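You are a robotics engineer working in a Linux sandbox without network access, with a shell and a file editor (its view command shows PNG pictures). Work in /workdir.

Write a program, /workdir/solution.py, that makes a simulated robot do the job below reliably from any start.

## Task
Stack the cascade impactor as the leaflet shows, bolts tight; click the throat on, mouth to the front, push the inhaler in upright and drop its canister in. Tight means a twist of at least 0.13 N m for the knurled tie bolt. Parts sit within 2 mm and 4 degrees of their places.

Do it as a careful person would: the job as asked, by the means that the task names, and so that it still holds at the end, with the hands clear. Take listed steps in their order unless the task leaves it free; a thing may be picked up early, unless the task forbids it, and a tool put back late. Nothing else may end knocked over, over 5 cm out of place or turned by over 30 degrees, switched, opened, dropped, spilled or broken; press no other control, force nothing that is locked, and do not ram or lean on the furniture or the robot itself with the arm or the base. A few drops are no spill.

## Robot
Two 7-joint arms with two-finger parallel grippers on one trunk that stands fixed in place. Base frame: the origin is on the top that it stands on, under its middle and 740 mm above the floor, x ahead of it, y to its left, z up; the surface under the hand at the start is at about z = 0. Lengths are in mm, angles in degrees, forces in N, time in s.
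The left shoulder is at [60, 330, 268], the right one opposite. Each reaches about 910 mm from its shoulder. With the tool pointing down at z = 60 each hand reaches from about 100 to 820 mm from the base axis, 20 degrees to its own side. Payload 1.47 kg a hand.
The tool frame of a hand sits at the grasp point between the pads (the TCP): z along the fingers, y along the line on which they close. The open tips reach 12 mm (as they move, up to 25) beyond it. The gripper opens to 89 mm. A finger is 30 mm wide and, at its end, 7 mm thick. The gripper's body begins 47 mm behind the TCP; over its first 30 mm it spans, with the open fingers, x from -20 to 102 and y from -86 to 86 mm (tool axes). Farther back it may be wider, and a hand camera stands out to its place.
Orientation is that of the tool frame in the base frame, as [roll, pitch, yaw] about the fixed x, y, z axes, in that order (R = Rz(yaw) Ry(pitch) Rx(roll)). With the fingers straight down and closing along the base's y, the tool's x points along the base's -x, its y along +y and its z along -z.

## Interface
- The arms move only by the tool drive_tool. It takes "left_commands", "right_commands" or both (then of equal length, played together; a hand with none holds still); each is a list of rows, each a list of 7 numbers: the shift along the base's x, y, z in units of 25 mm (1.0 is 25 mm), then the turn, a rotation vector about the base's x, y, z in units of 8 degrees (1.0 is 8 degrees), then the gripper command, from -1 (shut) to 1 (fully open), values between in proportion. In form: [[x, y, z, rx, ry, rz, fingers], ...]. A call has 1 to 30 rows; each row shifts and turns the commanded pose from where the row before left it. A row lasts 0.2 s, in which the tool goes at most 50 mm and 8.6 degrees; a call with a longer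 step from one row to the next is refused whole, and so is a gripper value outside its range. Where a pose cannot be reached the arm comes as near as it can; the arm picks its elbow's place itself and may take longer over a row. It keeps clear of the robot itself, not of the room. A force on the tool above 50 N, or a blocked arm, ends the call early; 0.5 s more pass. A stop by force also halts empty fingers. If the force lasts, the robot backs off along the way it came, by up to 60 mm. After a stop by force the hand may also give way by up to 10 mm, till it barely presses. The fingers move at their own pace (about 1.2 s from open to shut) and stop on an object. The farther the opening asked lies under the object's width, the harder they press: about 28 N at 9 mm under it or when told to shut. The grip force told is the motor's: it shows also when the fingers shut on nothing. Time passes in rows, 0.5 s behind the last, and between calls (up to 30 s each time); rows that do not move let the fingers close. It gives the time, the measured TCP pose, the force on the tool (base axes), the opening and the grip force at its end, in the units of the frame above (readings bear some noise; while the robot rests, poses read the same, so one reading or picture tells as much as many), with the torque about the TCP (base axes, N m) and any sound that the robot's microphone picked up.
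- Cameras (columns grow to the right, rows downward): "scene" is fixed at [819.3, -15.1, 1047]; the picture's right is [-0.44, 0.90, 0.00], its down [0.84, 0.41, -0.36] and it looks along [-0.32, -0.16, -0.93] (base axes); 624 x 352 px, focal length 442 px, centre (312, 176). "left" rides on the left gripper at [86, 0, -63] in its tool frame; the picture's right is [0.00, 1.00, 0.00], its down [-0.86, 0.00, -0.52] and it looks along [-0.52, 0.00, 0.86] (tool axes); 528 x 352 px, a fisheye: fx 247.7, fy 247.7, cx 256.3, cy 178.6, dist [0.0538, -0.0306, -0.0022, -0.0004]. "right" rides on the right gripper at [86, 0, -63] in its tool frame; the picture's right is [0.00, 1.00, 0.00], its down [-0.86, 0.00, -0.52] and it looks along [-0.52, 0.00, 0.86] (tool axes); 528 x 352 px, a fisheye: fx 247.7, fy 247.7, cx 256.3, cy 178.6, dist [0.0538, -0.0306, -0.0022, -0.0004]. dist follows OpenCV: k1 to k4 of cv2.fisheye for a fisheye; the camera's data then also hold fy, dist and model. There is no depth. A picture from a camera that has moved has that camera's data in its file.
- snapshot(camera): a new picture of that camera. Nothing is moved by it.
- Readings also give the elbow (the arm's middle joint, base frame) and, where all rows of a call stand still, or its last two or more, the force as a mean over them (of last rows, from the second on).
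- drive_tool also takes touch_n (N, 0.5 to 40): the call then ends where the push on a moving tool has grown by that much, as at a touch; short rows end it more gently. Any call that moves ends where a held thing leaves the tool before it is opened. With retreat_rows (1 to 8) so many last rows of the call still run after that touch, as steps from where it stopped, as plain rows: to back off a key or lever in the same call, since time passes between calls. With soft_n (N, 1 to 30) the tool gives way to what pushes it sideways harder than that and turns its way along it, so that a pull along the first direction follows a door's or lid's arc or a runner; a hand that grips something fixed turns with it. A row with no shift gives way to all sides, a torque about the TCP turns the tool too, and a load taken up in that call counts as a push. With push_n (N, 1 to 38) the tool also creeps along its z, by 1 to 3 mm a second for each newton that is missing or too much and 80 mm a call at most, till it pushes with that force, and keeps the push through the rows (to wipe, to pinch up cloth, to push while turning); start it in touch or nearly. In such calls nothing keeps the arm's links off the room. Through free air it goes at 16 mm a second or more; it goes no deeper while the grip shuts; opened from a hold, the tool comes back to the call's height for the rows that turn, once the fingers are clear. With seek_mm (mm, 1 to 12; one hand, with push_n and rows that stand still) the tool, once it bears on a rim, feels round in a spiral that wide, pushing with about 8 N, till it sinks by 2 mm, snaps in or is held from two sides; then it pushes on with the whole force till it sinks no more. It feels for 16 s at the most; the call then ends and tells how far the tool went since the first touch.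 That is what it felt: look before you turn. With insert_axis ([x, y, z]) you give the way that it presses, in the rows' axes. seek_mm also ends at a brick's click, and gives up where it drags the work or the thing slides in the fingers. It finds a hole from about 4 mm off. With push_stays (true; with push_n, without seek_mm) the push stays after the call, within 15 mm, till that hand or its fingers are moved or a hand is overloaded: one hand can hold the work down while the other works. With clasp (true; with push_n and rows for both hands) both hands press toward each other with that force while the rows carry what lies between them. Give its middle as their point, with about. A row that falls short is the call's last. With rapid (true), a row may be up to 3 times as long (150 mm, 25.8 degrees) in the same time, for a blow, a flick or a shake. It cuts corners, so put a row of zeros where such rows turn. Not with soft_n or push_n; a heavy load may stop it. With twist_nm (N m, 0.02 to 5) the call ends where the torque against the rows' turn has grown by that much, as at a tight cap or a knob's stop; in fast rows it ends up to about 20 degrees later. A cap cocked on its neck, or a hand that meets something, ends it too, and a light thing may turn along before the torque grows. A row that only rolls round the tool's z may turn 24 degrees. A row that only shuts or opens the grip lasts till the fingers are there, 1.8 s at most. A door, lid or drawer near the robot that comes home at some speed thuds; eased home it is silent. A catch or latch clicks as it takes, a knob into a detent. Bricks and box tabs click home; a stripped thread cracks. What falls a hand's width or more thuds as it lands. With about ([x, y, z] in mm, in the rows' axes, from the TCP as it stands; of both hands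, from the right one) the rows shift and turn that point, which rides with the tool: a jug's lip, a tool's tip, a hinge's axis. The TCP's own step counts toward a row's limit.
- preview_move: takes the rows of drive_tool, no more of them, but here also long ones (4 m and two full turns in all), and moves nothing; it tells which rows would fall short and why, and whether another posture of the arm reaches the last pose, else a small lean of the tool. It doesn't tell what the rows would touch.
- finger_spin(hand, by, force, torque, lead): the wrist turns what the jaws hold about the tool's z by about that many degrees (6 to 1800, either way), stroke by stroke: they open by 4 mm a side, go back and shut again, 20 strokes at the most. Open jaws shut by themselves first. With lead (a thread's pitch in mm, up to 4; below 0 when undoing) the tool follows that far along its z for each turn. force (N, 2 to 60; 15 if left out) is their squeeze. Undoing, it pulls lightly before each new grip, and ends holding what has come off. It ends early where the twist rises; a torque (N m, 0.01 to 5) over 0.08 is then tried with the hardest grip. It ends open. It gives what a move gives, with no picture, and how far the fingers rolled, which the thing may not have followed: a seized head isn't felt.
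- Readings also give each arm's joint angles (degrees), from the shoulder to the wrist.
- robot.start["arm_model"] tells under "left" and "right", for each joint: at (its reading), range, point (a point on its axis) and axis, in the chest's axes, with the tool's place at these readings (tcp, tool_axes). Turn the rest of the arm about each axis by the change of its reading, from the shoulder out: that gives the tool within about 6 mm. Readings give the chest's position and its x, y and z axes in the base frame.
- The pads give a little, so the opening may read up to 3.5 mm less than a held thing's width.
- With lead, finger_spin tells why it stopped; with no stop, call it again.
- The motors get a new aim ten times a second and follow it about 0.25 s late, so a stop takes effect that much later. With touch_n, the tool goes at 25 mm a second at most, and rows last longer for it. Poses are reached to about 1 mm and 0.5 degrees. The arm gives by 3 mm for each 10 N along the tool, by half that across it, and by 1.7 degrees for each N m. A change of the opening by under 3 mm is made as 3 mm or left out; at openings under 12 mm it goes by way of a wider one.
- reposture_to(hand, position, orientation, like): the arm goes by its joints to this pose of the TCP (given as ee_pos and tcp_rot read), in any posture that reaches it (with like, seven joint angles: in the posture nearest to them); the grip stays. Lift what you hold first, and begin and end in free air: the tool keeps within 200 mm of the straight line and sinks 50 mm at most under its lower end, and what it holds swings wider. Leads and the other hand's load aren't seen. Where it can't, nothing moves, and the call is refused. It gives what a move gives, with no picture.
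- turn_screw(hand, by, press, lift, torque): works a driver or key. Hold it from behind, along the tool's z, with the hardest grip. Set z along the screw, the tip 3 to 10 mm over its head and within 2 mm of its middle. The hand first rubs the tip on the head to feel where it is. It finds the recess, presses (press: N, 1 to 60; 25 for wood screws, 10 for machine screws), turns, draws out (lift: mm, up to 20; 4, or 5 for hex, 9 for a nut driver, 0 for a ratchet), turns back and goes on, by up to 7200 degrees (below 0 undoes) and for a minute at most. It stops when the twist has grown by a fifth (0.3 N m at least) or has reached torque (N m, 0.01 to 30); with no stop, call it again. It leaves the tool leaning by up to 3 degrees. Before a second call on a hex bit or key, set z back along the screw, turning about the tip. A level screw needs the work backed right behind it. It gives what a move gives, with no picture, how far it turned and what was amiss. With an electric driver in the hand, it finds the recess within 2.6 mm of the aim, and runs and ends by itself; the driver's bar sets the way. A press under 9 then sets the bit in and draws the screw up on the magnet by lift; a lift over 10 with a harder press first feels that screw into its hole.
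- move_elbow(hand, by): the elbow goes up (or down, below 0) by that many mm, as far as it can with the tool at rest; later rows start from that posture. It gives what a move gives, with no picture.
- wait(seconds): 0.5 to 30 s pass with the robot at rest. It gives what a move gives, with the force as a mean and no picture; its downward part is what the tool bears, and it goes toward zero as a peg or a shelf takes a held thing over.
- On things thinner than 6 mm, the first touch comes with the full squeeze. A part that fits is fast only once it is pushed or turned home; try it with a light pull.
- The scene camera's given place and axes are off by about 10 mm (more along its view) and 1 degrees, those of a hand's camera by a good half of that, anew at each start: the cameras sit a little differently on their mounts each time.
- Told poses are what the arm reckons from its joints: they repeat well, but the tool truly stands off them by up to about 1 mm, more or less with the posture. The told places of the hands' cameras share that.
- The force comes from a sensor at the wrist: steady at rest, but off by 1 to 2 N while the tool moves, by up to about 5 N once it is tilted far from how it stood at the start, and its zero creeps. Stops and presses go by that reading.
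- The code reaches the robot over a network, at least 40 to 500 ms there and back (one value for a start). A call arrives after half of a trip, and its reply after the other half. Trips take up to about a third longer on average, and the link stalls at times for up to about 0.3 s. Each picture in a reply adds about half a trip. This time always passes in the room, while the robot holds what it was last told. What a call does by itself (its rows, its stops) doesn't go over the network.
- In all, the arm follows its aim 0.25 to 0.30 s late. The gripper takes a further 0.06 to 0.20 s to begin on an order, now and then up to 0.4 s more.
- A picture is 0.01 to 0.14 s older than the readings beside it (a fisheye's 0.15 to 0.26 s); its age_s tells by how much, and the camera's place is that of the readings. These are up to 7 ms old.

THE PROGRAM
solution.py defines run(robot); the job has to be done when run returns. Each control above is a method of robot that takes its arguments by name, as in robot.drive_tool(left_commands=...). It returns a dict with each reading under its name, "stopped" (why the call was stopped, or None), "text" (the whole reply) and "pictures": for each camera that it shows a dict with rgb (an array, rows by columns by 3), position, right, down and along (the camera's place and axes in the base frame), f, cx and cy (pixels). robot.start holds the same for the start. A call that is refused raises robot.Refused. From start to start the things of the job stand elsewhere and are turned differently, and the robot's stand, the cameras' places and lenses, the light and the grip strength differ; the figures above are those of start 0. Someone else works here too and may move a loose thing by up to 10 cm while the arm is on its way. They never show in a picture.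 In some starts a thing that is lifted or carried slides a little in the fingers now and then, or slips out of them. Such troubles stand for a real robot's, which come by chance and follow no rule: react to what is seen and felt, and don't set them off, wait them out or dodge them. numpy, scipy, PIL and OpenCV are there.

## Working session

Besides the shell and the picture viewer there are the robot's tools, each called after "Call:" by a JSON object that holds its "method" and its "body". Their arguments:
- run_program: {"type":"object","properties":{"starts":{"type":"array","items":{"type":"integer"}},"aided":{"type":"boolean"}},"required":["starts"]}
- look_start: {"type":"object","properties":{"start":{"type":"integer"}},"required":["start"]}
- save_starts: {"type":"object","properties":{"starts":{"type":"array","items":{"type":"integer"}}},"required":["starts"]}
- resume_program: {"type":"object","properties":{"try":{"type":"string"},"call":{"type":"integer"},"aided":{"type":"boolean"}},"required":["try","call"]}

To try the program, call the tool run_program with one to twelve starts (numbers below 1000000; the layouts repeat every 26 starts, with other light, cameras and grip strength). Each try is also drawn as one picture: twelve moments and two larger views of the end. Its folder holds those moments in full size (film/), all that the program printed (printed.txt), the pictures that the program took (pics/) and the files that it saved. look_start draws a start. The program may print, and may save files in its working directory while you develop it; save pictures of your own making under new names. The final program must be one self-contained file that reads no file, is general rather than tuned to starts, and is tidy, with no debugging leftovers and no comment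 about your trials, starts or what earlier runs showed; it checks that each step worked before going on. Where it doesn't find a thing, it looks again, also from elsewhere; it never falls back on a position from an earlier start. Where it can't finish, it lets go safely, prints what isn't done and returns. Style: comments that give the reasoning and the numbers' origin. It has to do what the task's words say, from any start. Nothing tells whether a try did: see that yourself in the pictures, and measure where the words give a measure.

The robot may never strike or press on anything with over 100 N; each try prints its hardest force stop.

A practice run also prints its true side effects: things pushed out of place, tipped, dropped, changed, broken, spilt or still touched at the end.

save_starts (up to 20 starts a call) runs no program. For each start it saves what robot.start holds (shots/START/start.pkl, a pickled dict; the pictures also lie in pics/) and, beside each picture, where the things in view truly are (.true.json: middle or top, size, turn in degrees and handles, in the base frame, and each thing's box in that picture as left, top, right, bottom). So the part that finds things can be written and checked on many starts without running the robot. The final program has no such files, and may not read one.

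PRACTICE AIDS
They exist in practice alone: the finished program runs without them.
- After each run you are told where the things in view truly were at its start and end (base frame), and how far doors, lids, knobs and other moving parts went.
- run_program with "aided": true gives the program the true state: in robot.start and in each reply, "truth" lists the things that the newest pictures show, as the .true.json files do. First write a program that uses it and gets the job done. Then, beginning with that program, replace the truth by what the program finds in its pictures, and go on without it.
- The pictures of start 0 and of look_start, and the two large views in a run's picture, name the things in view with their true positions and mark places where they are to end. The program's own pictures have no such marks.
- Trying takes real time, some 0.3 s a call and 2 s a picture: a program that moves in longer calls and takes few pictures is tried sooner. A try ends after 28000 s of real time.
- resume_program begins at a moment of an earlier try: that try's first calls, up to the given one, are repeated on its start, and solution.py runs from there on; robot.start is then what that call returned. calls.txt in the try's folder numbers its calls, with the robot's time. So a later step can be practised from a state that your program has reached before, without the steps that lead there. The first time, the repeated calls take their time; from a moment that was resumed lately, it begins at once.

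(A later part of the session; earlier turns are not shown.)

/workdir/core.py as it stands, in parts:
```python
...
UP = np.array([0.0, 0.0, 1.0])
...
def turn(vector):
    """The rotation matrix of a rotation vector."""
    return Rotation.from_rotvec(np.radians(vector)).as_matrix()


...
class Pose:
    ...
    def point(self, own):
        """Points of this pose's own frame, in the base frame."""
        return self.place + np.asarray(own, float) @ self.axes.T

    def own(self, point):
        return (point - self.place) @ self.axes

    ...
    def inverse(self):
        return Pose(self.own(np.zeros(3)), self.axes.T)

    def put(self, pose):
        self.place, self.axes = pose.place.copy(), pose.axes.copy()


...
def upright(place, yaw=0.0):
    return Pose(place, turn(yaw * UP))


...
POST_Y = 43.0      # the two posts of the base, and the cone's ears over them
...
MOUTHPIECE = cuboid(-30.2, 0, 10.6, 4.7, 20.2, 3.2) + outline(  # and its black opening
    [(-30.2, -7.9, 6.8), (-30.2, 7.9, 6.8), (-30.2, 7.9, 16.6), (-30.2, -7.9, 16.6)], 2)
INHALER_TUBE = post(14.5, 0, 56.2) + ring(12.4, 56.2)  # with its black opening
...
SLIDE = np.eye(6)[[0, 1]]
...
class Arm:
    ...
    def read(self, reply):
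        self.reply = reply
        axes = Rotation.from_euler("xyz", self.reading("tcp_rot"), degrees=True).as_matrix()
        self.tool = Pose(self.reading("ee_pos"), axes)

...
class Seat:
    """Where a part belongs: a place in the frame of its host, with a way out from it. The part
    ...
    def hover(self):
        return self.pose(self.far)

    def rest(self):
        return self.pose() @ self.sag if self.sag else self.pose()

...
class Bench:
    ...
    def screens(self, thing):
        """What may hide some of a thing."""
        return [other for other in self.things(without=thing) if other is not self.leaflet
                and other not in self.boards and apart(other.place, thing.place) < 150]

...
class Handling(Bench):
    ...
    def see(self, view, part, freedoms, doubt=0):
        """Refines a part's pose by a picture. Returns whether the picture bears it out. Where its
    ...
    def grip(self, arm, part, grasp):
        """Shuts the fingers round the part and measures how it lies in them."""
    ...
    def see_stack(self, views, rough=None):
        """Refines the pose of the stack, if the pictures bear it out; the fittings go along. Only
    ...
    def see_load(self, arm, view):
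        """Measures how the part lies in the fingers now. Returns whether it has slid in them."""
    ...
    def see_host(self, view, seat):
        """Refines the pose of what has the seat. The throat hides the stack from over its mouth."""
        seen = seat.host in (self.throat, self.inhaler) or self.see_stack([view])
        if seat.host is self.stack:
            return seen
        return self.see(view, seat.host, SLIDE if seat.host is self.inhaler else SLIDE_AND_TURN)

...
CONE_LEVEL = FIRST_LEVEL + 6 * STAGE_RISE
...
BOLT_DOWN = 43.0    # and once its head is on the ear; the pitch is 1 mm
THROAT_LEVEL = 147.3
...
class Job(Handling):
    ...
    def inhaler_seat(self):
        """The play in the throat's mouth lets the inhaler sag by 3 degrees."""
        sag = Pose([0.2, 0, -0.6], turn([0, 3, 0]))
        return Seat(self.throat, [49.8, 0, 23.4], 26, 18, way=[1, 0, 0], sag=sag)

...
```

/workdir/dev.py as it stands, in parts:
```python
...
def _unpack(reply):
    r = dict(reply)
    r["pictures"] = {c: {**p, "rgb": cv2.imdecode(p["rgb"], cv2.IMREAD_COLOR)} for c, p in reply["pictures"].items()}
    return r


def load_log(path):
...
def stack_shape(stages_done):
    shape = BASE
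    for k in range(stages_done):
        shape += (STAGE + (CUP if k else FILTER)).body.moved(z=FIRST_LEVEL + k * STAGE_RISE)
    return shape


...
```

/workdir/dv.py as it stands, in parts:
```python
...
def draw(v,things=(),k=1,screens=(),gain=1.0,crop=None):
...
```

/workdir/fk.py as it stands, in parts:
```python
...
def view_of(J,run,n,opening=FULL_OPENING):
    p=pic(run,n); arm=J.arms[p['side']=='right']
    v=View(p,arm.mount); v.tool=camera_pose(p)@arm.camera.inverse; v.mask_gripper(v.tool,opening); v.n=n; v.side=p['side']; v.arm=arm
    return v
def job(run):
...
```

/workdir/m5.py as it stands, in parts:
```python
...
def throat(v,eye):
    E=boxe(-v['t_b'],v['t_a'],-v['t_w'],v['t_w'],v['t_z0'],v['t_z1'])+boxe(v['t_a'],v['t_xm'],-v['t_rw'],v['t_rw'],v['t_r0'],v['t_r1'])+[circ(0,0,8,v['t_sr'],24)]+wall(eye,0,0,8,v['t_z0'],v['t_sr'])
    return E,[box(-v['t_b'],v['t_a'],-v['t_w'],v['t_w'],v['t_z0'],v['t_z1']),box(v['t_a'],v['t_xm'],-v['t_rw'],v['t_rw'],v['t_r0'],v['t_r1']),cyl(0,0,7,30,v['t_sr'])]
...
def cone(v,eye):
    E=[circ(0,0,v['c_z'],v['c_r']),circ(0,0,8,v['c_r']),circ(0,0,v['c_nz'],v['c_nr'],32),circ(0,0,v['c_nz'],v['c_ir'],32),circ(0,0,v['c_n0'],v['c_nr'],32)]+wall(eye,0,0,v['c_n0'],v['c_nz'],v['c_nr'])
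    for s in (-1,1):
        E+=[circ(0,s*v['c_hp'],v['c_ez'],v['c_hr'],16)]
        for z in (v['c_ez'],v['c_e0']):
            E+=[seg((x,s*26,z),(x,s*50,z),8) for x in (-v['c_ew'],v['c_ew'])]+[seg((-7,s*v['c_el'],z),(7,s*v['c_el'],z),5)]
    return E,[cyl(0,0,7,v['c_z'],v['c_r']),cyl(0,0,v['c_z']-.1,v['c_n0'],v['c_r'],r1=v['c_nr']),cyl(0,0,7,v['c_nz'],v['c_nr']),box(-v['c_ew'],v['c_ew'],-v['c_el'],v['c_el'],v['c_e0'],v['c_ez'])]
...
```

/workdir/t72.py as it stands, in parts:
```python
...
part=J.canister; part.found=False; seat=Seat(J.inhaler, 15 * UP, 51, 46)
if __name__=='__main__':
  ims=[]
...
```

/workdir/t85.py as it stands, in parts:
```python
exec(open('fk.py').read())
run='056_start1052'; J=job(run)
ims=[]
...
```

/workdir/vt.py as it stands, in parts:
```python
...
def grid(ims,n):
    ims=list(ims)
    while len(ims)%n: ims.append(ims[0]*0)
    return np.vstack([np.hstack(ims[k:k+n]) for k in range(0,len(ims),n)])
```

View /workdir/v/a.png

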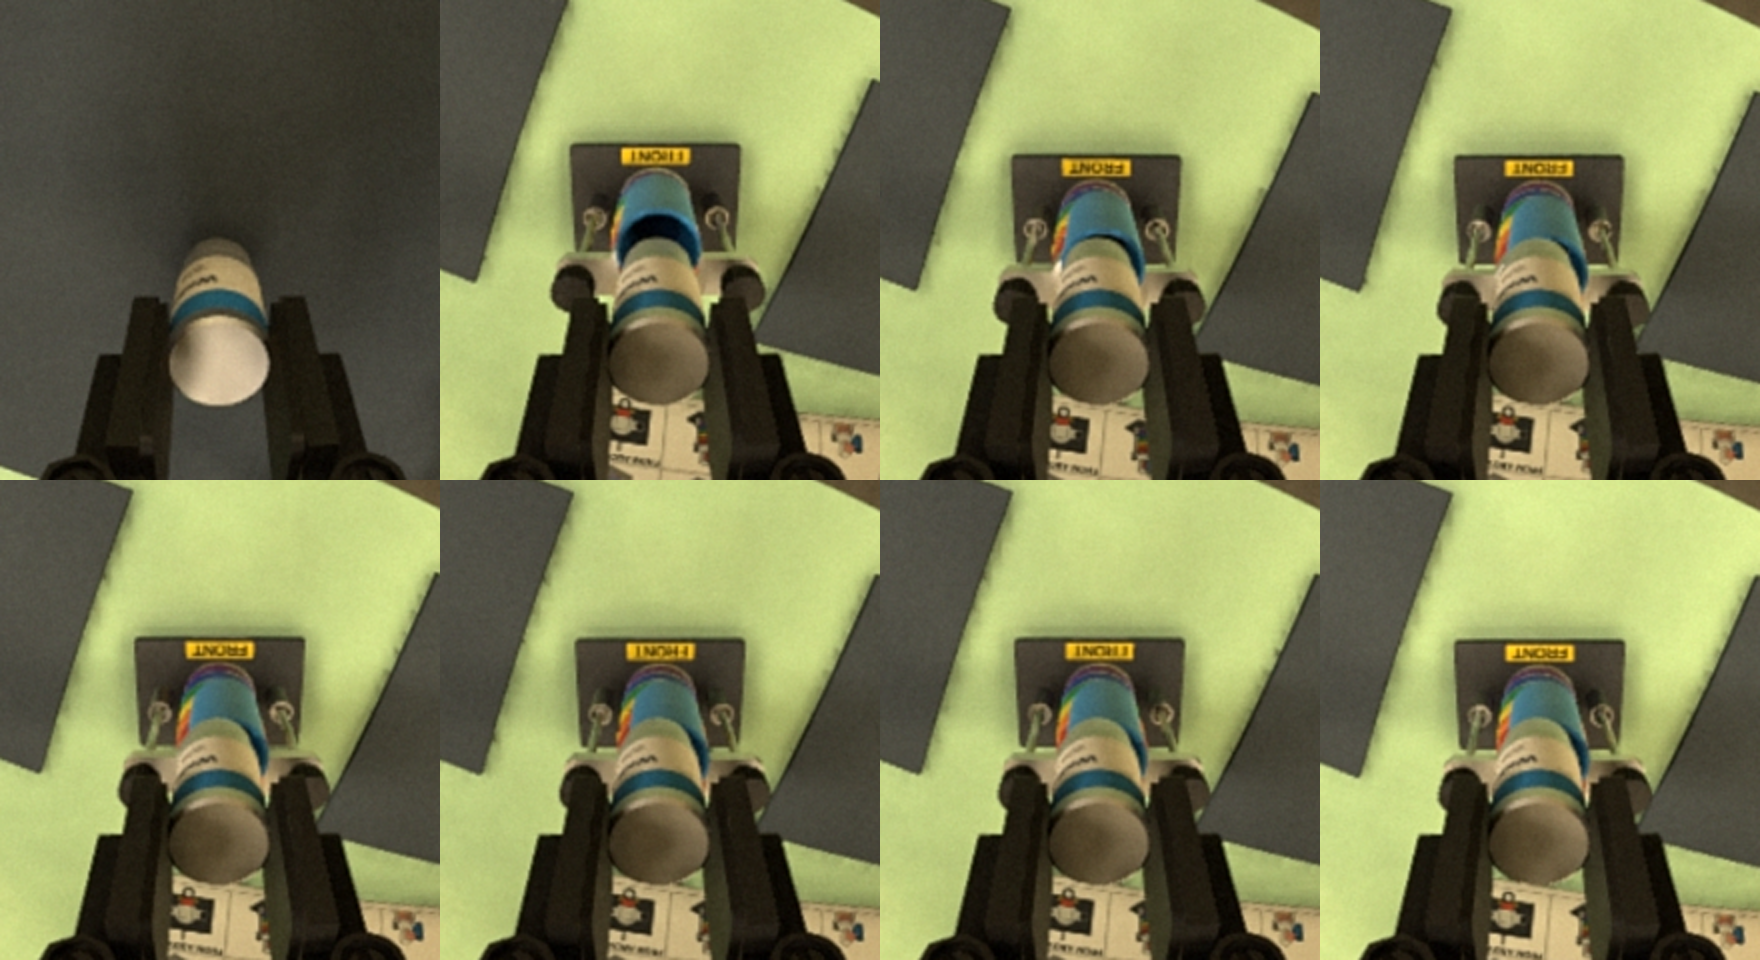

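```bash
cd /workdir && cat > t86.py <<'E'
exec(open('fk.py').read())
run='056_start1052'; J=job(run)
def finish(J):
    J.stack.shape=stack_shape(6)
    J.cone.put(J.stack@upright(CONE_LEVEL*UP)); J.throat.put(J.stack@upright(THROAT_LEVEL*UP))
    for b,s in zip(J.bolts,(-1,1)): b.put(J.stack@upright([0,s*POST_Y,BOLT_DOWN]))
    J.inhaler.put(J.inhaler_seat().rest())
    J.fittings=[J.cone,*J.bolts,J.throat,J.inhaler]; J.loose=[J.canister]
finish(J)
os.environ['V']='1'
arm=J.arms[0]
J.see_stack([view_of(J,run,n,27.5) for n in (683,686)])
J.inhaler.shape = INHALER_TUBE + MOUTHPIECE.body
iseat=J.inhaler_seat()
J.see_host(view_of(J,run,798,42),iseat)
v=view_of(J,run,800,42); J.see_host(v,iseat); J.inhaler.put(iseat.rest()); J.see(v,J.inhaler,SLIDE); print('own',J.throat.own(J.inhaler.place))
J.inhaler.put(iseat.rest()); print('throat',J.throat.place,J.throat.yaw,'inh',J.inhaler.place)
part=J.canister; seat=Seat(J.inhaler, 15 * UP, 51, 46)
J.see(view_of(J,run,804,36.7),part,SLIDE,3); J.see(view_of(J,run,806,36.7),part,SLIDE)
v=view_of(J,run,811,22.7); J.see(v,part,SLIDE); arm.held=part; arm.grip=v.tool.inverse@part; print('grip',arm.grip.place)
part.axes=turn(0*UP)@part.axes
ims=[]
if __name__=='__main__':
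  for n in (814,817,819,826):
    v=view_of(J,run,n,22.7); arm.tool=v.tool
    part.put(arm.tool@arm.grip)
    ims.append(draw(v,[J.inhaler],4,J.screens(J.inhaler),1.5,crop=(J.inhaler.point([0,0,50]),440,440)))
    print(n); J.see_load(arm,v); J.see_host(v,seat); print('  inh',J.inhaler.place,'can',part.place,'to go',seat.hover().place-part.place)
    ims.append(draw(v,[J.inhaler,part],4,J.screens(J.inhaler),1.5,crop=(J.inhaler.point([0,0,50]),440,440)))
  cv2.imwrite('v/a.png',vt.grid(ims,4))
E
python3 t86.py
```

```text
   stack [512.27 -93.4 ] 18.63 0.88
   see throat [-1.75  0.06  0.  ] 0.53 0.77
   see throat [-0.32  0.22  0.  ] -0.36 0.81
   see inhaler [1.85 0.26 0.1 ] 0.00 0.80
own [51.85  0.26 22.8 ]
throat [510.23 -93.8  147.3 ] 18.79677830008454 inh [557.56 -77.69 170.1 ]
   see canister [-0.13 -0.23  0.  ] 0.00 0.90
   see canister [-0.   -0.14  0.  ] 0.00 0.87
   see canister [0.   0.09 0.  ] 0.00 0.94
grip [-8.05  1.16 69.23]
814
   see canister [-0.04 -0.12  0.01] 0.00 0.87
   see inhaler [6.55 1.12 0.34] 0.00 0.79
  inh [563.4  -74.51 170.1 ] can [560.44 -76.23 237.02] to go [ 6.23  2.83 -1.01]
817
   see canister [-0.03 -0.15  0.01] 0.00 0.86
   see inhaler [3.06 1.18 0.16] 0.00 0.83
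  inh [565.92 -72.41 170.1 ] can [566.35 -72.55 236.44] to go [ 2.84  1.25 -0.43]
819
   see canister [-0.06  0.3  -0.02] 0.00 0.88
   see inhaler [ 1.51 -0.01  0.08] 0.00 0.87
  inh [567.36 -71.94 170.1 ] can [567.87 -70.92 235.73] to go [2.75 0.1  0.28]
826
   see canister [-0.08 -0.04  0.  ] 0.00 0.92
   see inhaler [0.88 0.13 0.05] 0.00 0.79
  inh [568.14 -71.53 170.1 ] can [569.17 -70.1  235.5 ] to go [ 2.25 -0.33  0.51]
```

View /workdir/v/a.png

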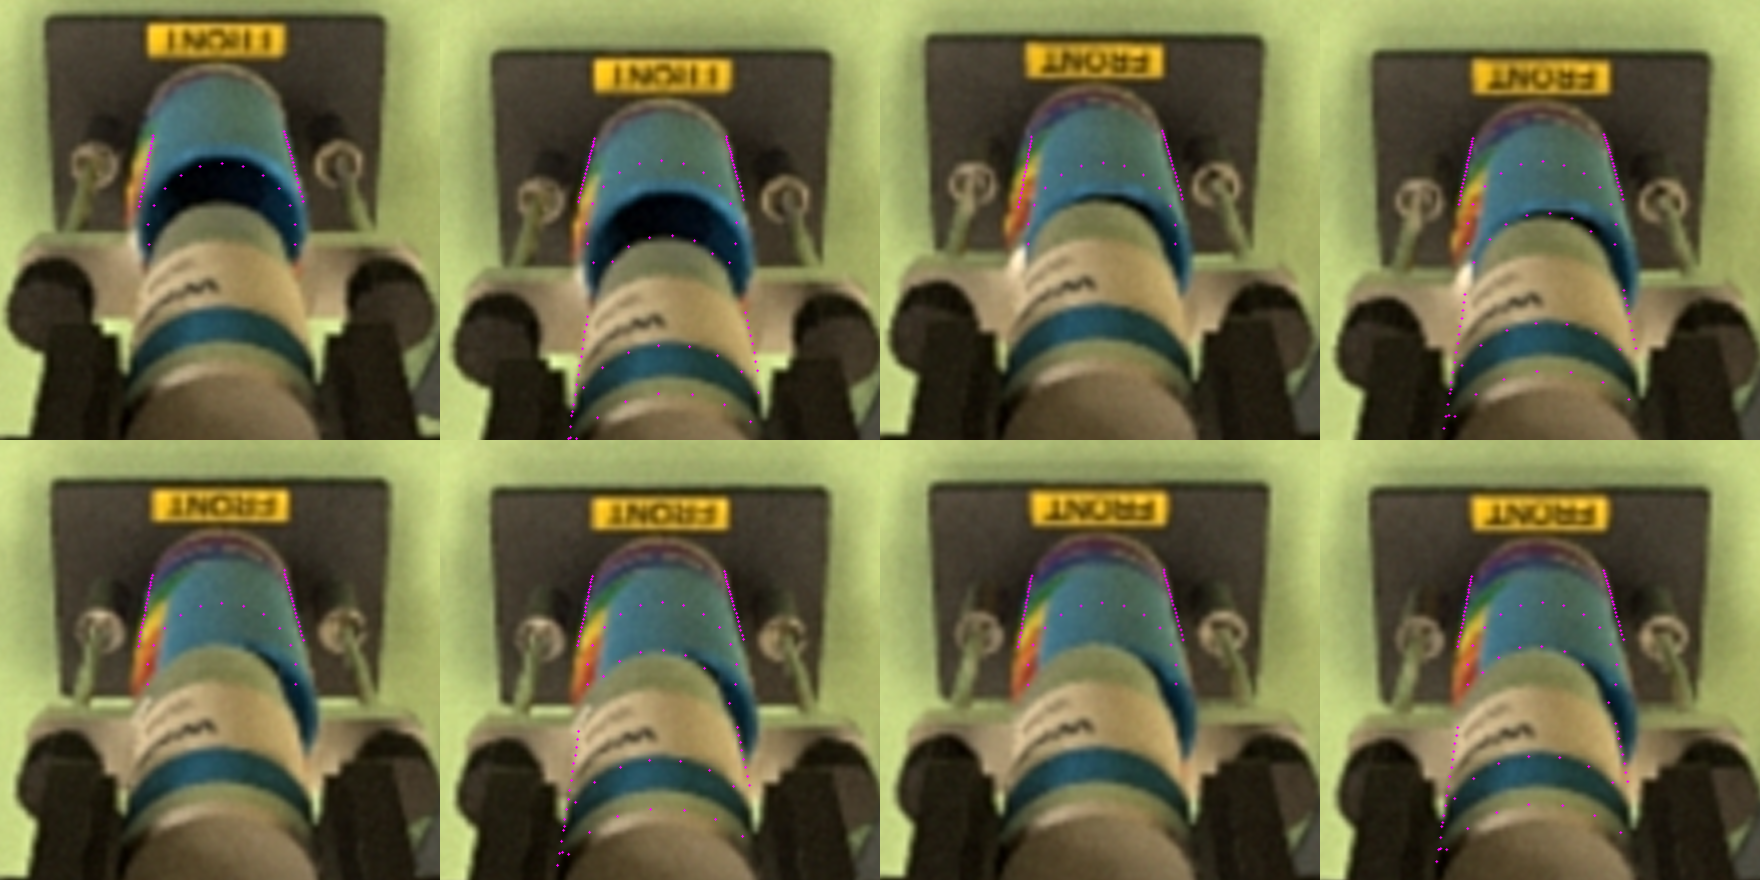

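```bash
cd /workdir && cat > t88.py <<'E'
exec(open('dv.py').read())
import glob
from dev import _unpack if False else None
E
cat > t88.py <<'E'
exec(open('dv.py').read())
import glob,re
for d in sorted(glob.glob('runs/05[0-2]*/log.pkl')):
    L=load_log(d); fl={'left':[],'right':[]}; short=[]
    for n,(name,args,r) in enumerate(L):
        if name=='snapshot': continue
        r=_unpack(r)
        for s in fl:
            q=r.get(s+'_joint angles')
            if q is not None and (abs(q[0])>110 or abs(q[2])>100): fl[s].append((n,np.round(q).astype(int).tolist()))
        if 'out of reach' in r.get('text',''):
            s='left' if 'left_commands' in args else 'right'
            short.append((n,s,np.round(r[s+'_joint angles']).astype(int).tolist(),np.round(r[s+'_ee_pos']).tolist(),re.findall(r'[^.\n]*out of reach[^\n]{0,200}',r['text'])[0]))
    print(d,len(L),{s:(len(v),v[:1],v[-1:]) for s,v in fl.items() if v})
    for x in short[:4]: print('     ',*x)
E
python3 t88.py 2>&1 | cut -c1-420; python3 - <<'E'
import cv2,numpy as np,glob
f=sorted(glob.glob('/workdir/runs/056_start1045/film/*.png'))
ims=[cv2.imread(f[i]) for i in (0,1,6,7,10,11)]
ims=[cv2.resize(i,(624,352)) for i in ims]
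cv2.imwrite('/workdir/v/a.png',np.vstack([np.hstack(ims[:3]),np.hstack(ims[3:])]))
E
grep -n "move_elbow" runs/056_start1045/calls.txt | tr '\n' ';'; for r in runs/05[36]_*; do echo -n "$r $(grep -c move_elbow $r/calls.txt); "; done
```

```text
runs/051_start210/log.pkl 56 {}
      27 right [-30, -19, 12, 119, 4, 80, -111] [430.0, -430.0, 330.0] left hand out of reach, approached as far as the arm can: row 1
      35 right [-30, -19, 12, 119, 4, 80, -111] [430.0, -430.0, 330.0] left hand out of reach, approached as far as the arm can: row 1
      52 right [1, 20, 28, 118, -12, 46, -81] [509.0, -92.0, 95.0] right hand out of reach, approached as far as the arm can: row 1
runs/051_start344/log.pkl 21 {}
runs/051_start349/log.pkl 53 {}
      21 right [-33, -19, 15, 119, 5, 80, -112] [430.0, -430.0, 330.0] left hand out of reach, approached as far as the arm can: row 1
      31 right [-33, -19, 15, 119, 5, 80, -112] [430.0, -430.0, 330.0] left hand out of reach, approached as far as the arm can: row 1
runs/051_start366/log.pkl 22 {}
runs/052_start1042/log.pkl 834 {}
      33 right [10, 18, 19, 118, -8, 45, -83] [509.0, -91.0, 95.0] right hand out of reach, approached as far as the arm can: row 1
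      750 right [-3, -19, -10, 119, -3, 80, -107] [430.0, -429.0, 330.0] left hand out of reach, approached as far as the arm can: row 1
      752 right [27, 32, 16, 95, -22, 46, -128] [556.0, 61.0, 117.0] right hand out of reach, approached as far as the arm can: row 1
runs/052_start1056/log.pkl 968 {}
      2 right [29, -24, -36, 118, -14, 82, -97] [430.0, -430.0, 329.0] right hand out of reach, approached as far as the arm can: row 1
      13 right [29, -24, -36, 118, -14, 82, -97] [430.0, -430.0, 330.0] left hand out of reach, approached as far as the arm can: row 1
      34 right [45, 22, -24, 113, 12, 47, 81] [547.0, -124.0, 95.0] right hand out of reach, approached as far as the arm can: row 1
      61 right [28, -23, -35, 118, -13, 81, 102] [431.0, -430.0, 331.0] left hand out of reach, approached as far as the arm can: row 1
runs/052_start1057/log.pkl 789 {'right': (124, [(58, [103, -13, -101, 136, -17, 49, 14])], [(215, [170, -45, -117, 93, -42, 69, 18])])}
      69 right [176, -52, -120, 88, -49, 73, -9] [532.0, 20.0, 89.0] right hand out of reach, approached as far as the arm can: row 1
      81 right [161, -33, -153, 96, -22, 59, -43] [632.0, -313.0, 101.0] right hand out of reach, approached as far as the arm can: row 1
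      91 right [175, -52, -120, 88, -49, 74, -9] [532.0, 19.0, 95.0] right hand out of reach, approached as far as the arm can: row 1
      104 right [146, -16, -144, 124, -13, 44, 10] [543.0, -319.0, 97.0] right hand out of reach, approached as far as the arm can: row 1
runs/052_start1058/log.pkl 770 {}
      2 right [13, -21, -23, 119, -8, 80, -102] [430.0, -430.0, 330.0] right hand out of reach, approached as far as the arm can: row 1
      13 right [13, -21, -23, 119, -8, 80, -102] [430.0, -430.0, 330.0] left hand out of reach, approached as far as the arm can: row 1
      16 right [13, -21, -23, 119, -8, 80, -102] [430.0, -430.0, 330.0] left hand out of reach, approached as far as the arm can: row 1
      84 right [14, 30, -27, 102, 16, 52, 10] [621.0, -425.0, 100.0] right hand out of reach, approached as far as the arm can: row 1
runs/052_start1059/log.pkl 863 {}
      2 right [9, -20, -20, 119, -7, 80, -104] [430.0, -430.0, 329.0] right hand out of reach, approached as far as the arm can: row 1
      16 right [9, -20, -20, 119, -7, 80, -104] [430.0, -430.0, 330.0] left hand out of reach, approached as far as the arm can: row 1
      80 right [12, 27, -24, 105, 14, 51, -3] [612.0, -416.0, 99.0] right hand out of reach, approached as far as the arm can: row 1
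      269 right [1, -20, -14, 119, -5, 80, 0] [429.0, -431.0, 331.0] left hand out of reach, approached as far as the arm can: row 1
runs/052_start1060/log.pkl 902 {'right': (273, [(58, [102, -7, -117, 135, -8, 48, 6])], [(405, [120, 24, -144, 119, 14, 82, -6])])}
      25 right [50, 18, -27, 94, 8, 70, 83] [557.0, -84.0, 240.0] right hand out of reach, approached as far as the arm can: row 1
      58 right [102, -7, -117, 135, -8, 48, 6] [448.0, -433.0, 99.0] right hand out of reach, approached as far as the arm can: row 1
      69 right [174, -37, -137, 100, -32, 61, -16] [550.0, -69.0, 89.0] right hand out of reach, approached as far as the arm can: row 1
      87 right [123, -14, -138, 137, -14, 40, 11] [451.0, -433.0, 49.0] right hand out of reach, approached as far as the arm can: row 1
runs/052_start1061/log.pkl 752 {}
      14 right [-31, -19, 13, 119, 4, 80, 106] [430.0, -430.0, 331.0] left hand out of reach, approached as far as the arm can: row 1
      33 right [-7, 22, 38, 117, -19, 46, -76] [508.0, -83.0, 96.0] right hand out of reach, approached as far as the arm can: row 1
      37 right [-33, -19, 15, 119, 5, 80, -94] [431.0, -430.0, 329.0] left hand out of reach, approached as far as the arm can: row 1
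      71 right [13, 22, 18, 112, -14, 52, -38] [512.0, -88.0, 89.0] right hand out of reach, approached as far as the arm can: row 1
runs/052_start1062/log.pkl 879 {}
      14 right [-34, -19, 16, 119, 5, 80, 105] [430.0, -431.0, 330.0] left hand out of reach, approached as far as the arm can: row 1
      33 right [-2, 20, 33, 118, -15, 46, -78] [503.0, -84.0, 95.0] right hand out of reach, approached as far as the arm can: row 1
      70 right [0, 24, 33, 112, -21, 54, -25] [508.0, -89.0, 90.0] right hand out of reach, approached as far as the arm can: row 1
      247 right [-11, -19, -3, 119, -1, 80, 6] [430.0, -430.0, 330.0] left hand out of reach, approached as far as the arm can: row 1
2:2 6.7 s move_elbow;13:13 32.4 s move_elbow;17:17 37.1 s move_elbow;39:39 122.4 s move_elbow;50:50 137.9 s move_elbow;84:84 192.4 s move_elbow;255:255 437.3 s move_elbow;308:308 520.9 s move_elbow;634:634 1137.2 s move_elbow;636:636 1139.7 s move_elbow;638:638 1142.0 s move_elbow;640:640 1149.4 s move_elbow;runs/053_start1040 5; runs/053_start1041 7; runs/053_start1043 4; runs/053_start1044 19; runs/053_start1046 6; runs/053_start1051 20; runs/053_start1054 3; runs/053_start1088 21; runs/056_start1045 12; runs/056_start1047 7; runs/056_start1048 5; runs/056_start1049 6; runs/056_start1050 7; runs/056_start1052 6; runs/056_start1053 5; runs/056_start1055 6; 
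```

View /workdir/v/a.png

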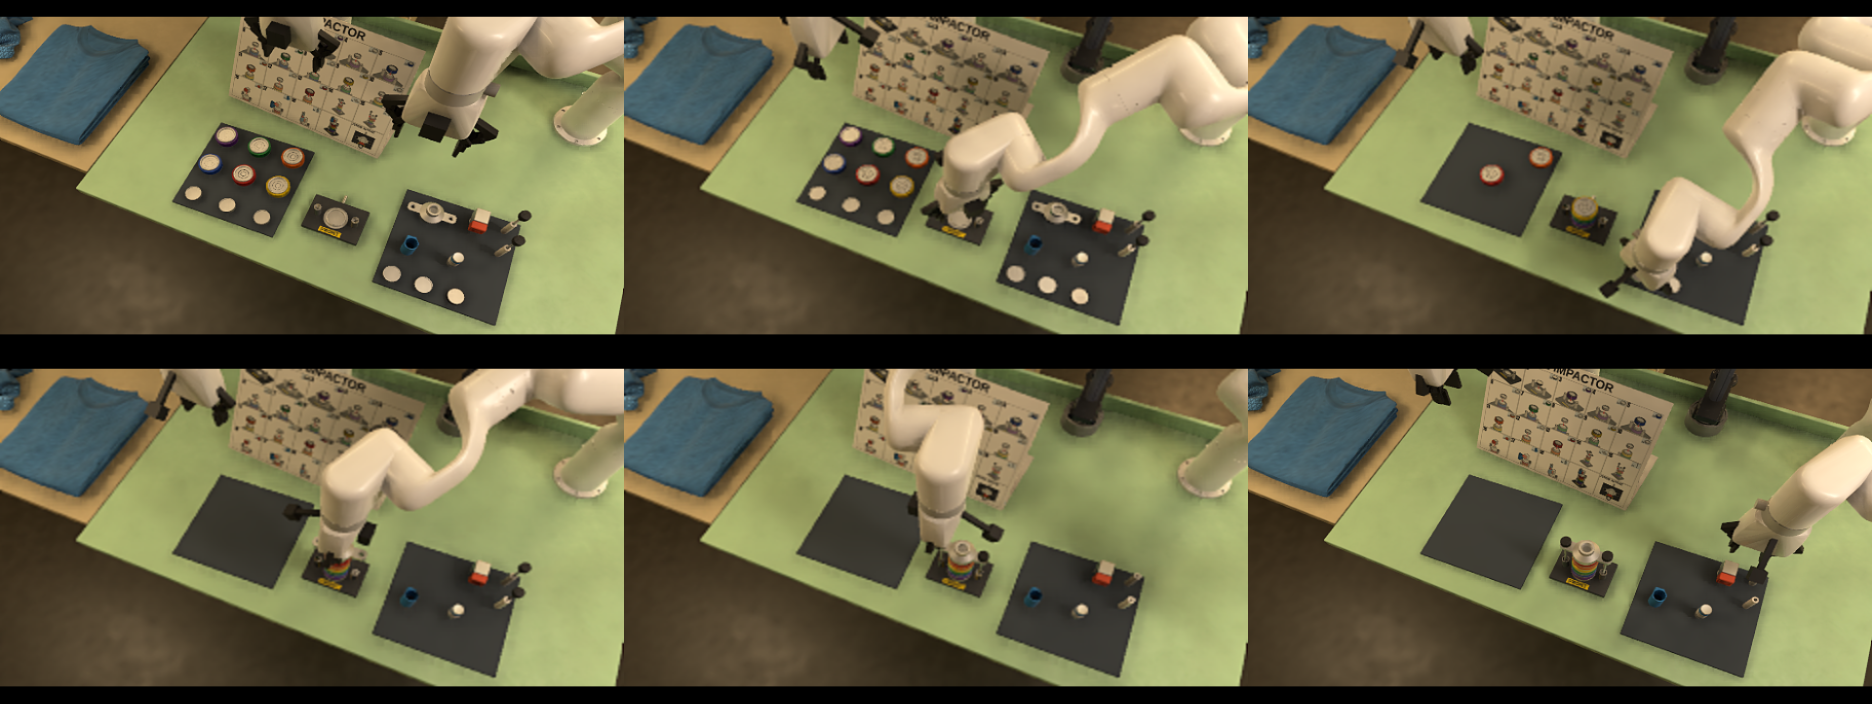

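```bash
cd /workdir && sed -n 75,215p src/b_shapes.py; cat dev.py | sed -n 1,200p
```

```text
            way = eye - [0, y, 0]
            spread = math.degrees(math.acos(r / max(r, apart(way, (0, 0)))))
            for side in (-spread, spread):
                foot = [0, y, 0] + r * heading(bearing(way) + side)
                edges.append(line(foot + z0 * UP, foot + z1 * UP).edges)
        return np.hsplit(np.vstack(edges), 3)

    def seen_from(self, eye):
        """The points and directions of the edges that are in plain sight from there."""
        points, directions, roundings = self.all_edges(eye)
        # A rounded edge shows only as an outline, where the line of sight grazes it.
        radii = np.linalg.norm(roundings, axis=1) / math.sqrt(2)
        across = np.cross(directions, eye - points)
        across /= np.linalg.norm(across, axis=1, keepdims=True)
        bulges = np.sum(across * roundings, axis=1)
        shown = (np.abs(bulges) >= 0.9 * radii) & ~self.hides(points, eye)
        points = points - roundings + across * np.copysign(radii, bulges)[:, None]
        return points[shown], directions[shown]


def line(start, end, spacing=3.0):
    start, way = np.array(start, float), np.subtract(end, start)
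    shares = np.linspace(0.1, 0.9, max(3, round(length(way) / spacing)))
    return Shape([[*(start + share * way), *(way / length(way)), 0, 0, 0] for share in shares])


def outline(corners, spacing=3.0):
    return sum((line(a, b, spacing) for a, b in zip(corners, corners[1:] + corners[:1])), Shape())


def ring(r, z):
    angles = np.linspace(0, 360, max(16, round(1.8 * r)), endpoint=False)
    return Shape([[*(r * heading(a) + z * UP), *heading(a + 90), 0, 0, 0] for a in angles])


def rod(r, z0, z1, top_r=None):
    return Shape(rods=[0, z0, z1, r, top_r or r])


def post(r, z0, z1):
    """A rod whose sides show against what lies behind it."""
    return rod(r, z0, z1) + Shape(walls=[0, z0, z1, r])


def hollow(r, z0, z1):
    return rod(-r, z0, z1)


def rectangle(x0, x1, half, z, spacing=3.0):
    return outline([(x0, -half, z), (x1, -half, z), (x1, half, z), (x0, half, z)], spacing)


def block(x0, x1, half, z0, z1):
    return Shape(blocks=[x0, x1, -half, half, z0, z1])


def cuboid(x0, x1, half, z0, z1, radius):
    """A box with rounded edges. A rounding leads from the middle of the curve to the corner."""
    uprights = (line((x, y, z0), (x, y, z1), 2) for x in (x0, x1) for y in (-half, half))
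    shape = sum(uprights, block(x0, x1, half, z0, z1) + rectangle(x0, x1, half, z0, 2)
                + rectangle(x0, x1, half, z1, 2))
    points, directions, roundings = np.hsplit(shape.edges, 3)
    roundings += radius * np.sign(points - [(x0 + x1) / 2, 0, (z0 + z1) / 2]) * (directions == 0)
    return shape


def slab(depth, width, top, spacing):
    """A dark plate lying on the table."""
    sides = (-depth / 2, depth / 2, width / 2)
    return block(*sides, -1, top) + rectangle(*sides, top, spacing) + rectangle(*sides, 0, spacing)


# The sizes below were measured on the parts, in calibrated close views and with the gripper.
BOARD_TOP = 8.0
POST_Y = 43.0      # the two posts of the base, and the cone's ears over them
FIRST_LEVEL = 20.0  # the ring on the base, where the stack begins
STAGE_RISE = 18.0  # what each stage adds to the stack

BOARD = slab(248, 253, BOARD_TOP, 10)  # one is 248 mm wide, the other 258
BASE = (slab(90, 130, 14, 5) + rectangle(30.3, 42.8, 25.5, 14)  # the plate and its yellow label
        + ring(27.2, 19.6) + rod(27, 0, FIRST_LEVEL)
        + (ring(8, 52) + post(8, 14, 52)).on_both_sides(POST_Y))
FILTER = ring(16.9, 11.2) + ring(18, 0) + post(18, 0, 11)
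CUP = ring(18.4, 12) + ring(18, 0) + post(18, 0, 12) + hollow(16.7, 8.6, 12) + ring(16.7, 8.6)
STAGE = (ring(27.1, 3.3) + ring(27.1, 17.8) + post(27, 0, 18)  # the coloured band
         + ring(22.8, 18) + ring(22.8, 21.3) + rod(22.8, 0, 21.3)  # the spigot
         + ring(27.2, 0) + ring(24.8, 0) + hollow(24.8, 0, 15.7) + ring(24.8, 15.4))  # underneath
EARS = sum((line((x, y * 26, z), (x, y * 50, z)) for x in (-11.5, 11.5) for y in (-1, 1)
            for z in (6, 14)), block(-11.5, 11.5, 54.6, 6, 14))
CONE = (ring(27.2, 0) + ring(27.2, 14) + rod(27, 0, 14) + rod(27, 13.7, 22.5, 15)
        + ring(15, 22.5) + post(15, 22.5, 36.4) + ring(15, 36.4) + ring(11.2, 36.4)  # the neck
        + EARS + line((-7, 0, 14), (7, 0, 14)).on_both_sides(54.6)
        + (ring(4.5, 14) + ring(3.2, 6)).on_both_sides(POST_Y) + ring(23, 0))
BOLT_HEAD = ring(10.6, 120.2) + ring(10.6, 106) + post(10.6, 106, 120.2)
BOLT = BOLT_HEAD + ring(2.7, 0) + post(2.7, 0, 100)
SLEEVE = ring(7.3, 57) + post(7.3, 0, 57)  # what a bolt stands in on its board
THROAT = (cuboid(-14.9, 17.3, 15, 17, 52.2, 1.7) + ring(9, 4) + post(9, 4, 17)
          + cuboid(17.3, 36.1, 16.2, 21.9, 49.8, 3.8))  # the mouth
SOCKET = rod(13.5, 0, 17)  # what the throat stands in on its board
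MOUTHPIECE = cuboid(-30.2, 0, 10.6, 4.7, 20.2, 3.2) + outline(  # and its black opening
    [(-30.2, -7.9, 6.8), (-30.2, 7.9, 6.8), (-30.2, 7.9, 16.6), (-30.2, -7.9, 16.6)], 2)
INHALER_TUBE = post(14.5, 0, 56.2) + ring(12.4, 56.2)  # with its black opening
INHALER = INHALER_TUBE + ring(14.5, 56.2) + ring(14.5, 0) + MOUTHPIECE
CANISTER = (ring(10.2, 0) + rod(10.2, 0, 8) + post(11.7, 8, 54.2) + ring(11.7, 54.2)
            + ring(11.7, 42.6))  # the label's blue band
LEAFLET_HALF, LEANING = 212, turn([0, -30, 0])  # it leans back from its foot
LEAFLET = sum((block(-200, -step, LEAFLET_HALF, 0, 1.73 * (step + 14))
               for step in range(0, 154, 14)), Shape())
LEAFLET_RIDGE = lattice(((0, 0), (-LEAFLET_HALF, LEAFLET_HALF), (307, 307)), 20) @ LEANING.T
TRUNK = rod(56, 0, 40) + rod(45, 0, 130)  # the robot's own
MAST_RADIUS = 22  # the bar that rises from it, too high to pass over


class Thing(Pose):
    """A shape at a pose."""

    def __init__(self, shape, pose):
        super().__init__(pose.place, pose.axes)
        self.shape = shape

    @property
    def middle(self):
        return self.point(self.shape.middle)

    @property
    def corners(self):
        return self.point(self.shape.corners)

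    @property
    def top(self):
        return self.corners[:, 2].max()

    def edges_for(self, view, screens=()):
        """The points and directions of the edges that this view should show."""
        points, directions = self.shape.seen_from(self.own(view.eye))
        points, directions = self.point(points), directions @ self.axes.T
        shown = in_sight(points, view, screens)
        return points[shown], directions[shown]


def in_sight(points, view, screens):


# ---- development harness (not part of the final program) ----
import pickle as _pickle, os as _os, time as _time, glob as _glob, traceback as _tb
np.set_printoptions(precision=2, suppress=True, linewidth=170)


def trace(*a):
    line = " ".join(("%.2f" % x if isinstance(x, float) else str(x)) for x in a)
    line = "[%d %.0f] " % (REC.n, REC.last["clock"]) + line
    if REC.robot is None:
        print(line)
    else:
        with open("trace.txt", "a") as f:
            f.write(line + "\n")


def _pack(reply):
    r = dict(reply)
    r["pictures"] = {c: {**p, "rgb": cv2.imencode(".png", p["rgb"])[1]} for c, p in (reply.get("pictures") or {}).items()}
    return r


def _unpack(reply):
    r = dict(reply)
    r["pictures"] = {c: {**p, "rgb": cv2.imdecode(p["rgb"], cv2.IMREAD_COLOR)} for c, p in reply["pictures"].items()}
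    return r


def load_log(path):
    out = []
    with open(path, "rb") as f:
        while True:
            try:
                out.append(_pickle.load(f))
            except (EOFError, _pickle.UnpicklingError):
                return out


def _append(path, item):
    with open(path, "ab") as f:
        _pickle.dump(item, f)


class EndOfLog(BaseException):
    pass


class Recorder:
    """Logs all calls. With a robot, `played` is only copied; without one it is played from call `n` on."""

    def __init__(self, robot, played=None, path="log.pkl", n=0):
        self.robot, self.played, self.n, self.path = robot, played or [], n, path
        self.Refused = robot.Refused if robot else ValueError
        self.start = _unpack(self.played[0][2]) if played else robot.start
        self.last = self.start
        for entry in self.played[:n + 1]:
            self.last = {**self.last, **entry[2]}
            if path:
                _append(path, entry)
        if not played:
            _append(path, ("start", {}, _pack(self.start)))

    def __getattr__(self, name):
        def call(**args):
            self.n += 1
            if self.robot is None:
                if self.n >= len(self.played):
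                    raise EndOfLog()
                was, old, reply = self.played[self.n]
                if was != name or [k for k in old if "commands" in k] != [k for k in args if "commands" in k]:
                    print("REPLAY DIFFERS at", self.n, was, list(old), name, list(args))
                    raise EndOfLog()
                reply = _unpack(reply)
            else:
                try:
                    reply = getattr(self.robot, name)(**args)
                except self.Refused as e:
                    trace("REFUSED", name, str(e)[:300])
                    _append(self.path, (name, args, _pack({**self.last, "pictures": {}, "stopped": "refused"})))
                    raise
                _append(self.path, (name, args, _pack(reply)))
            self.last = {**self.last, **reply}
            return reply
        return call


def _P(p):
    return p.place.copy(), p.axes.copy()


def _parts(J):
    return [*J.stages, J.cone, J.throat, J.inhaler, *J.bolts, J.canister, J.filter, *J.cups]


def get_state(J):
    parts = _parts(J)
    return dict(parts=[(_P(p), p.found, p.finder and p.finder.side, p in J.loose, p.standing) for p in parts],
                fittings=[parts.index(p) for p in J.fittings], boards=[_P(b) for b in J.boards],
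                stack=J.stack and _P(J.stack), leaflet=J.leaflet and _P(J.leaflet), stands=[(s.shape is SLEEVE, _P(s)) for s in J.stands],
                arms=[({k: v for k, v in a.reply.items() if k not in ("pictures", "truth", "arm_model")}, _P(a.tool), a.asked, a.mount.copy(), a.grey) for a in J.arms])


def stack_shape(stages_done):
    shape = BASE
    for k in range(stages_done):
        shape += (STAGE + (CUP if k else FILTER)).body.moved(z=FIRST_LEVEL + k * STAGE_RISE)
    return shape


def set_state(J, st):
    parts = _parts(J)
    for p, (pose, found, finder, loose, *standing) in zip(parts, st["parts"]):
        p.put(Pose(*pose)); p.found = found; p.finder = finder and J.arms[finder == "right"]; p.standing = all(standing)
        if not loose:
            J.loose.remove(p)
    J.fittings = [parts[i] for i in st["fittings"]]
    J.boards = [Thing(BOARD, Pose(*b)) for b in st["boards"]]
    done = sum(p not in J.loose for p in J.stages)
    J.stack = Thing(stack_shape(done), Pose(*st["stack"]))
    if sum(p not in J.loose for p in J.cups + [J.filter]) > done:
        J.stack.shape += CUP.body.moved(z=FIRST_LEVEL + done * STAGE_RISE)
    J.leaflet = st.get("leaflet") and Thing(LEAFLET, Pose(*st["leaflet"]))
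    J.stands = [Thing(SLEEVE if sleeve else SOCKET, Pose(*pose)) for sleeve, pose in st.get("stands", [])]
    for a, (reply, tool, asked, mount, grey) in zip(J.arms, st["arms"]):
        a.reply, a.tool, a.asked, a.grey = reply, Pose(*tool), asked, grey
        a.mount[:] = mount


_run, _steps, _look, _drive = run, Job.steps, Arm.look, Arm.drive
RESUME = None
DEV = dict(job=None, step=None, pend=[], skip=0, state=None, out=".")


def _flush():
    J = DEV["job"]
    for d, arm in DEV["pend"]:
        parts = _parts(J)
        d.update(parts=[(p.kind.name, _P(p), p in J.loose) for p in parts], held=parts.index(arm.held) if arm.held else None,
                 stack=J.stack and _P(J.stack), mount=arm.mount.copy(), state=d.pop("state"))
        if DEV["out"]:
            _append(DEV["out"] + "/looks.pkl", d)
    DEV["pend"].clear()


def _dev_steps(self):
    DEV["job"] = self
    if DEV["state"]:
        set_state(self, DEV["state"])
    for index, (name, step) in enumerate(_steps(self)):
        if DEV.get("until", 99) > index >= DEV["skip"]:
            _flush()
            DEV["step"] = name
            if DEV["out"] and not DEV.get("over"):
                _append(DEV["out"] + "/states.pkl", (REC.n, index, name, get_state(self)))
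            yield name, step


def _dev_look(self):
    _flush()
    view = _look(self)
    DEV["pend"].append((dict(n=REC.n, side=self.side, tool=_P(self.tool), opening=self.opening, step=DEV["step"], state=get_state(DEV["job"])), self))
    return view


def _dev_drive(self, *a, **k):
    _flush()
    return _drive(self, *a, **k)


Job.steps, Arm.look, Arm.drive = _dev_steps, _dev_look, _dev_drive


def resume_from(folder, n):
    _, DEV["skip"], _, DEV["state"] = [s for s in load_log(folder + "/states.pkl") if s[0] == n][0]


def run(robot):
    global REC
    t = _time.time()
    if RESUME:
        resume_from(*RESUME)
        REC = Recorder(robot, load_log(RESUME[0] + "/log.pkl")[:RESUME[1] + 1], n=RESUME[1])
    else:
        REC = Recorder(robot)
    try:
        _run(REC)
    finally:
        _flush()
        print("calls", REC.n, "real", round(_time.time() - t), "cpu", round(_time.process_time()))
```

```bash
cd /workdir && cat > t89.py <<'E'
exec(open('dv.py').read())
import glob
for d,a,b in (('052_start1057',50,75),('052_start1060',50,75)):
    L=load_log(f'runs/{d}/log.pkl')
    for n in range(a,b):
        name,args,r=L[n]
        if name=='snapshot': continue
        r=_unpack(r); print(d[-4:],n,name[:5],np.round(r['right_joint angles']).astype(int).tolist(),np.round(r['right_ee_pos']).astype(int).tolist())
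E
python3 t89.py; ls runs/*/looks.pkl | wc -l; grep -l "STEP drop the canister" runs/*/trace.txt | tr '\n' ' '
```

```text
1057 50 drive [38, -27, -42, 118, -18, 83, 106] [431, -429, 330]
1057 51 drive [38, -27, -42, 118, -18, 83, 106] [431, -429, 330]
1057 52 drive [38, -27, -42, 118, -18, 83, 106] [431, -429, 330]
1057 53 drive [38, -27, -42, 118, -18, 83, 106] [431, -429, 330]
1057 54 drive [38, -27, -42, 118, -18, 83, 106] [431, -429, 330]
1057 55 drive [38, -27, -42, 118, -18, 83, 106] [431, -429, 330]
1057 57 drive [38, -27, -42, 118, -18, 83, 106] [431, -429, 330]
1057 58 drive [103, -13, -101, 136, -17, 49, 14] [459, -322, 98]
1057 60 drive [113, -19, -112, 136, -25, 46, 20] [460, -321, 66]
1057 62 drive [115, -21, -114, 136, -27, 45, 21] [460, -321, 58]
1057 63 drive [115, -20, -114, 136, -27, 45, 21] [460, -321, 59]
1057 64 drive [119, -24, -119, 137, -32, 42, 25] [460, -322, 36]
1057 65 drive [119, -24, -119, 137, -32, 42, 25] [460, -322, 36]
1057 67 drive [115, -20, -114, 137, -26, 44, 21] [460, -321, 59]
1057 68 drive [176, -53, -120, 88, -49, 73, -9] [532, 20, 89]
1057 69 move_ [176, -52, -120, 88, -49, 73, -9] [532, 20, 89]
1057 71 drive [176, -55, -122, 90, -52, 70, -8] [531, 21, 56]
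1057 72 drive [176, -55, -122, 90, -52, 70, -8] [531, 20, 57]
1057 73 drive [175, -56, -120, 89, -53, 71, -8] [531, 20, 56]
1057 74 drive [176, -57, -121, 89, -53, 71, -7] [531, 20, 52]
1060 50 drive [41, -28, -44, 118, -19, 83, 107] [431, -431, 330]
1060 51 drive [41, -28, -44, 118, -19, 83, 107] [431, -431, 330]
1060 52 drive [41, -28, -44, 118, -19, 83, 107] [431, -431, 330]
1060 53 drive [41, -28, -44, 118, -19, 83, 107] [431, -431, 330]
1060 54 drive [41, -28, -44, 118, -19, 83, 107] [431, -431, 330]
1060 56 drive [41, -28, -44, 118, -19, 83, 107] [431, -431, 330]
1060 57 drive [83, -29, -95, 134, -35, 56, 27] [448, -434, 99]
1060 58 move_ [102, -7, -117, 135, -8, 48, 6] [448, -433, 99]
1060 60 drive [108, -14, -123, 136, -18, 43, 14] [451, -434, 64]
1060 62 drive [109, -16, -124, 136, -20, 43, 15] [452, -434, 59]
1060 63 drive [109, -16, -124, 136, -20, 42, 15] [451, -434, 59]
1060 64 drive [112, -20, -128, 136, -25, 41, 19] [452, -434, 36]
1060 65 drive [112, -20, -128, 136, -25, 41, 19] [452, -434, 36]
1060 67 drive [108, -16, -123, 136, -20, 43, 15] [451, -434, 59]
1060 68 drive [163, -46, -122, 98, -45, 68, -9] [550, -69, 89]
1060 69 move_ [174, -37, -137, 100, -32, 61, -16] [550, -69, 89]
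1060 71 drive [171, -44, -132, 99, -40, 61, -11] [552, -67, 56]
1060 72 drive [170, -44, -131, 99, -41, 62, -10] [551, -68, 56]
1060 73 drive [168, -46, -129, 98, -42, 63, -10] [551, -67, 56]
1060 74 drive [167, -48, -127, 98, -45, 64, -8] [551, -68, 53]
68
runs/029_start0/trace.txt runs/031_start101/trace.txt runs/031_start103/trace.txt runs/035_start109/trace.txt runs/038_start102/trace.txt runs/038_start103/trace.txt runs/038_start111/trace.txt runs/039_start105/trace.txt runs/039_start111/trace.txt runs/039_start141/trace.txt runs/040_start136/trace.txt runs/041_start136/trace.txt runs/042_start136/trace.txt runs/044_start136/trace.txt runs/045_start136/trace.txt runs/046_start216/trace.txt runs/046_start217/trace.txt runs/046_start218/trace.txt runs/046_start220/trace.txt runs/046_start221/trace.txt runs/046_start223/trace.txt runs/052_start1042/trace.txt runs/052_start1056/trace.txt runs/052_start1057/trace.txt runs/052_start1058/trace.txt runs/052_start1059/trace.txt runs/052_start1060/trace.txt runs/052_start1061/trace.txt runs/052_start1062/trace.txt 
```

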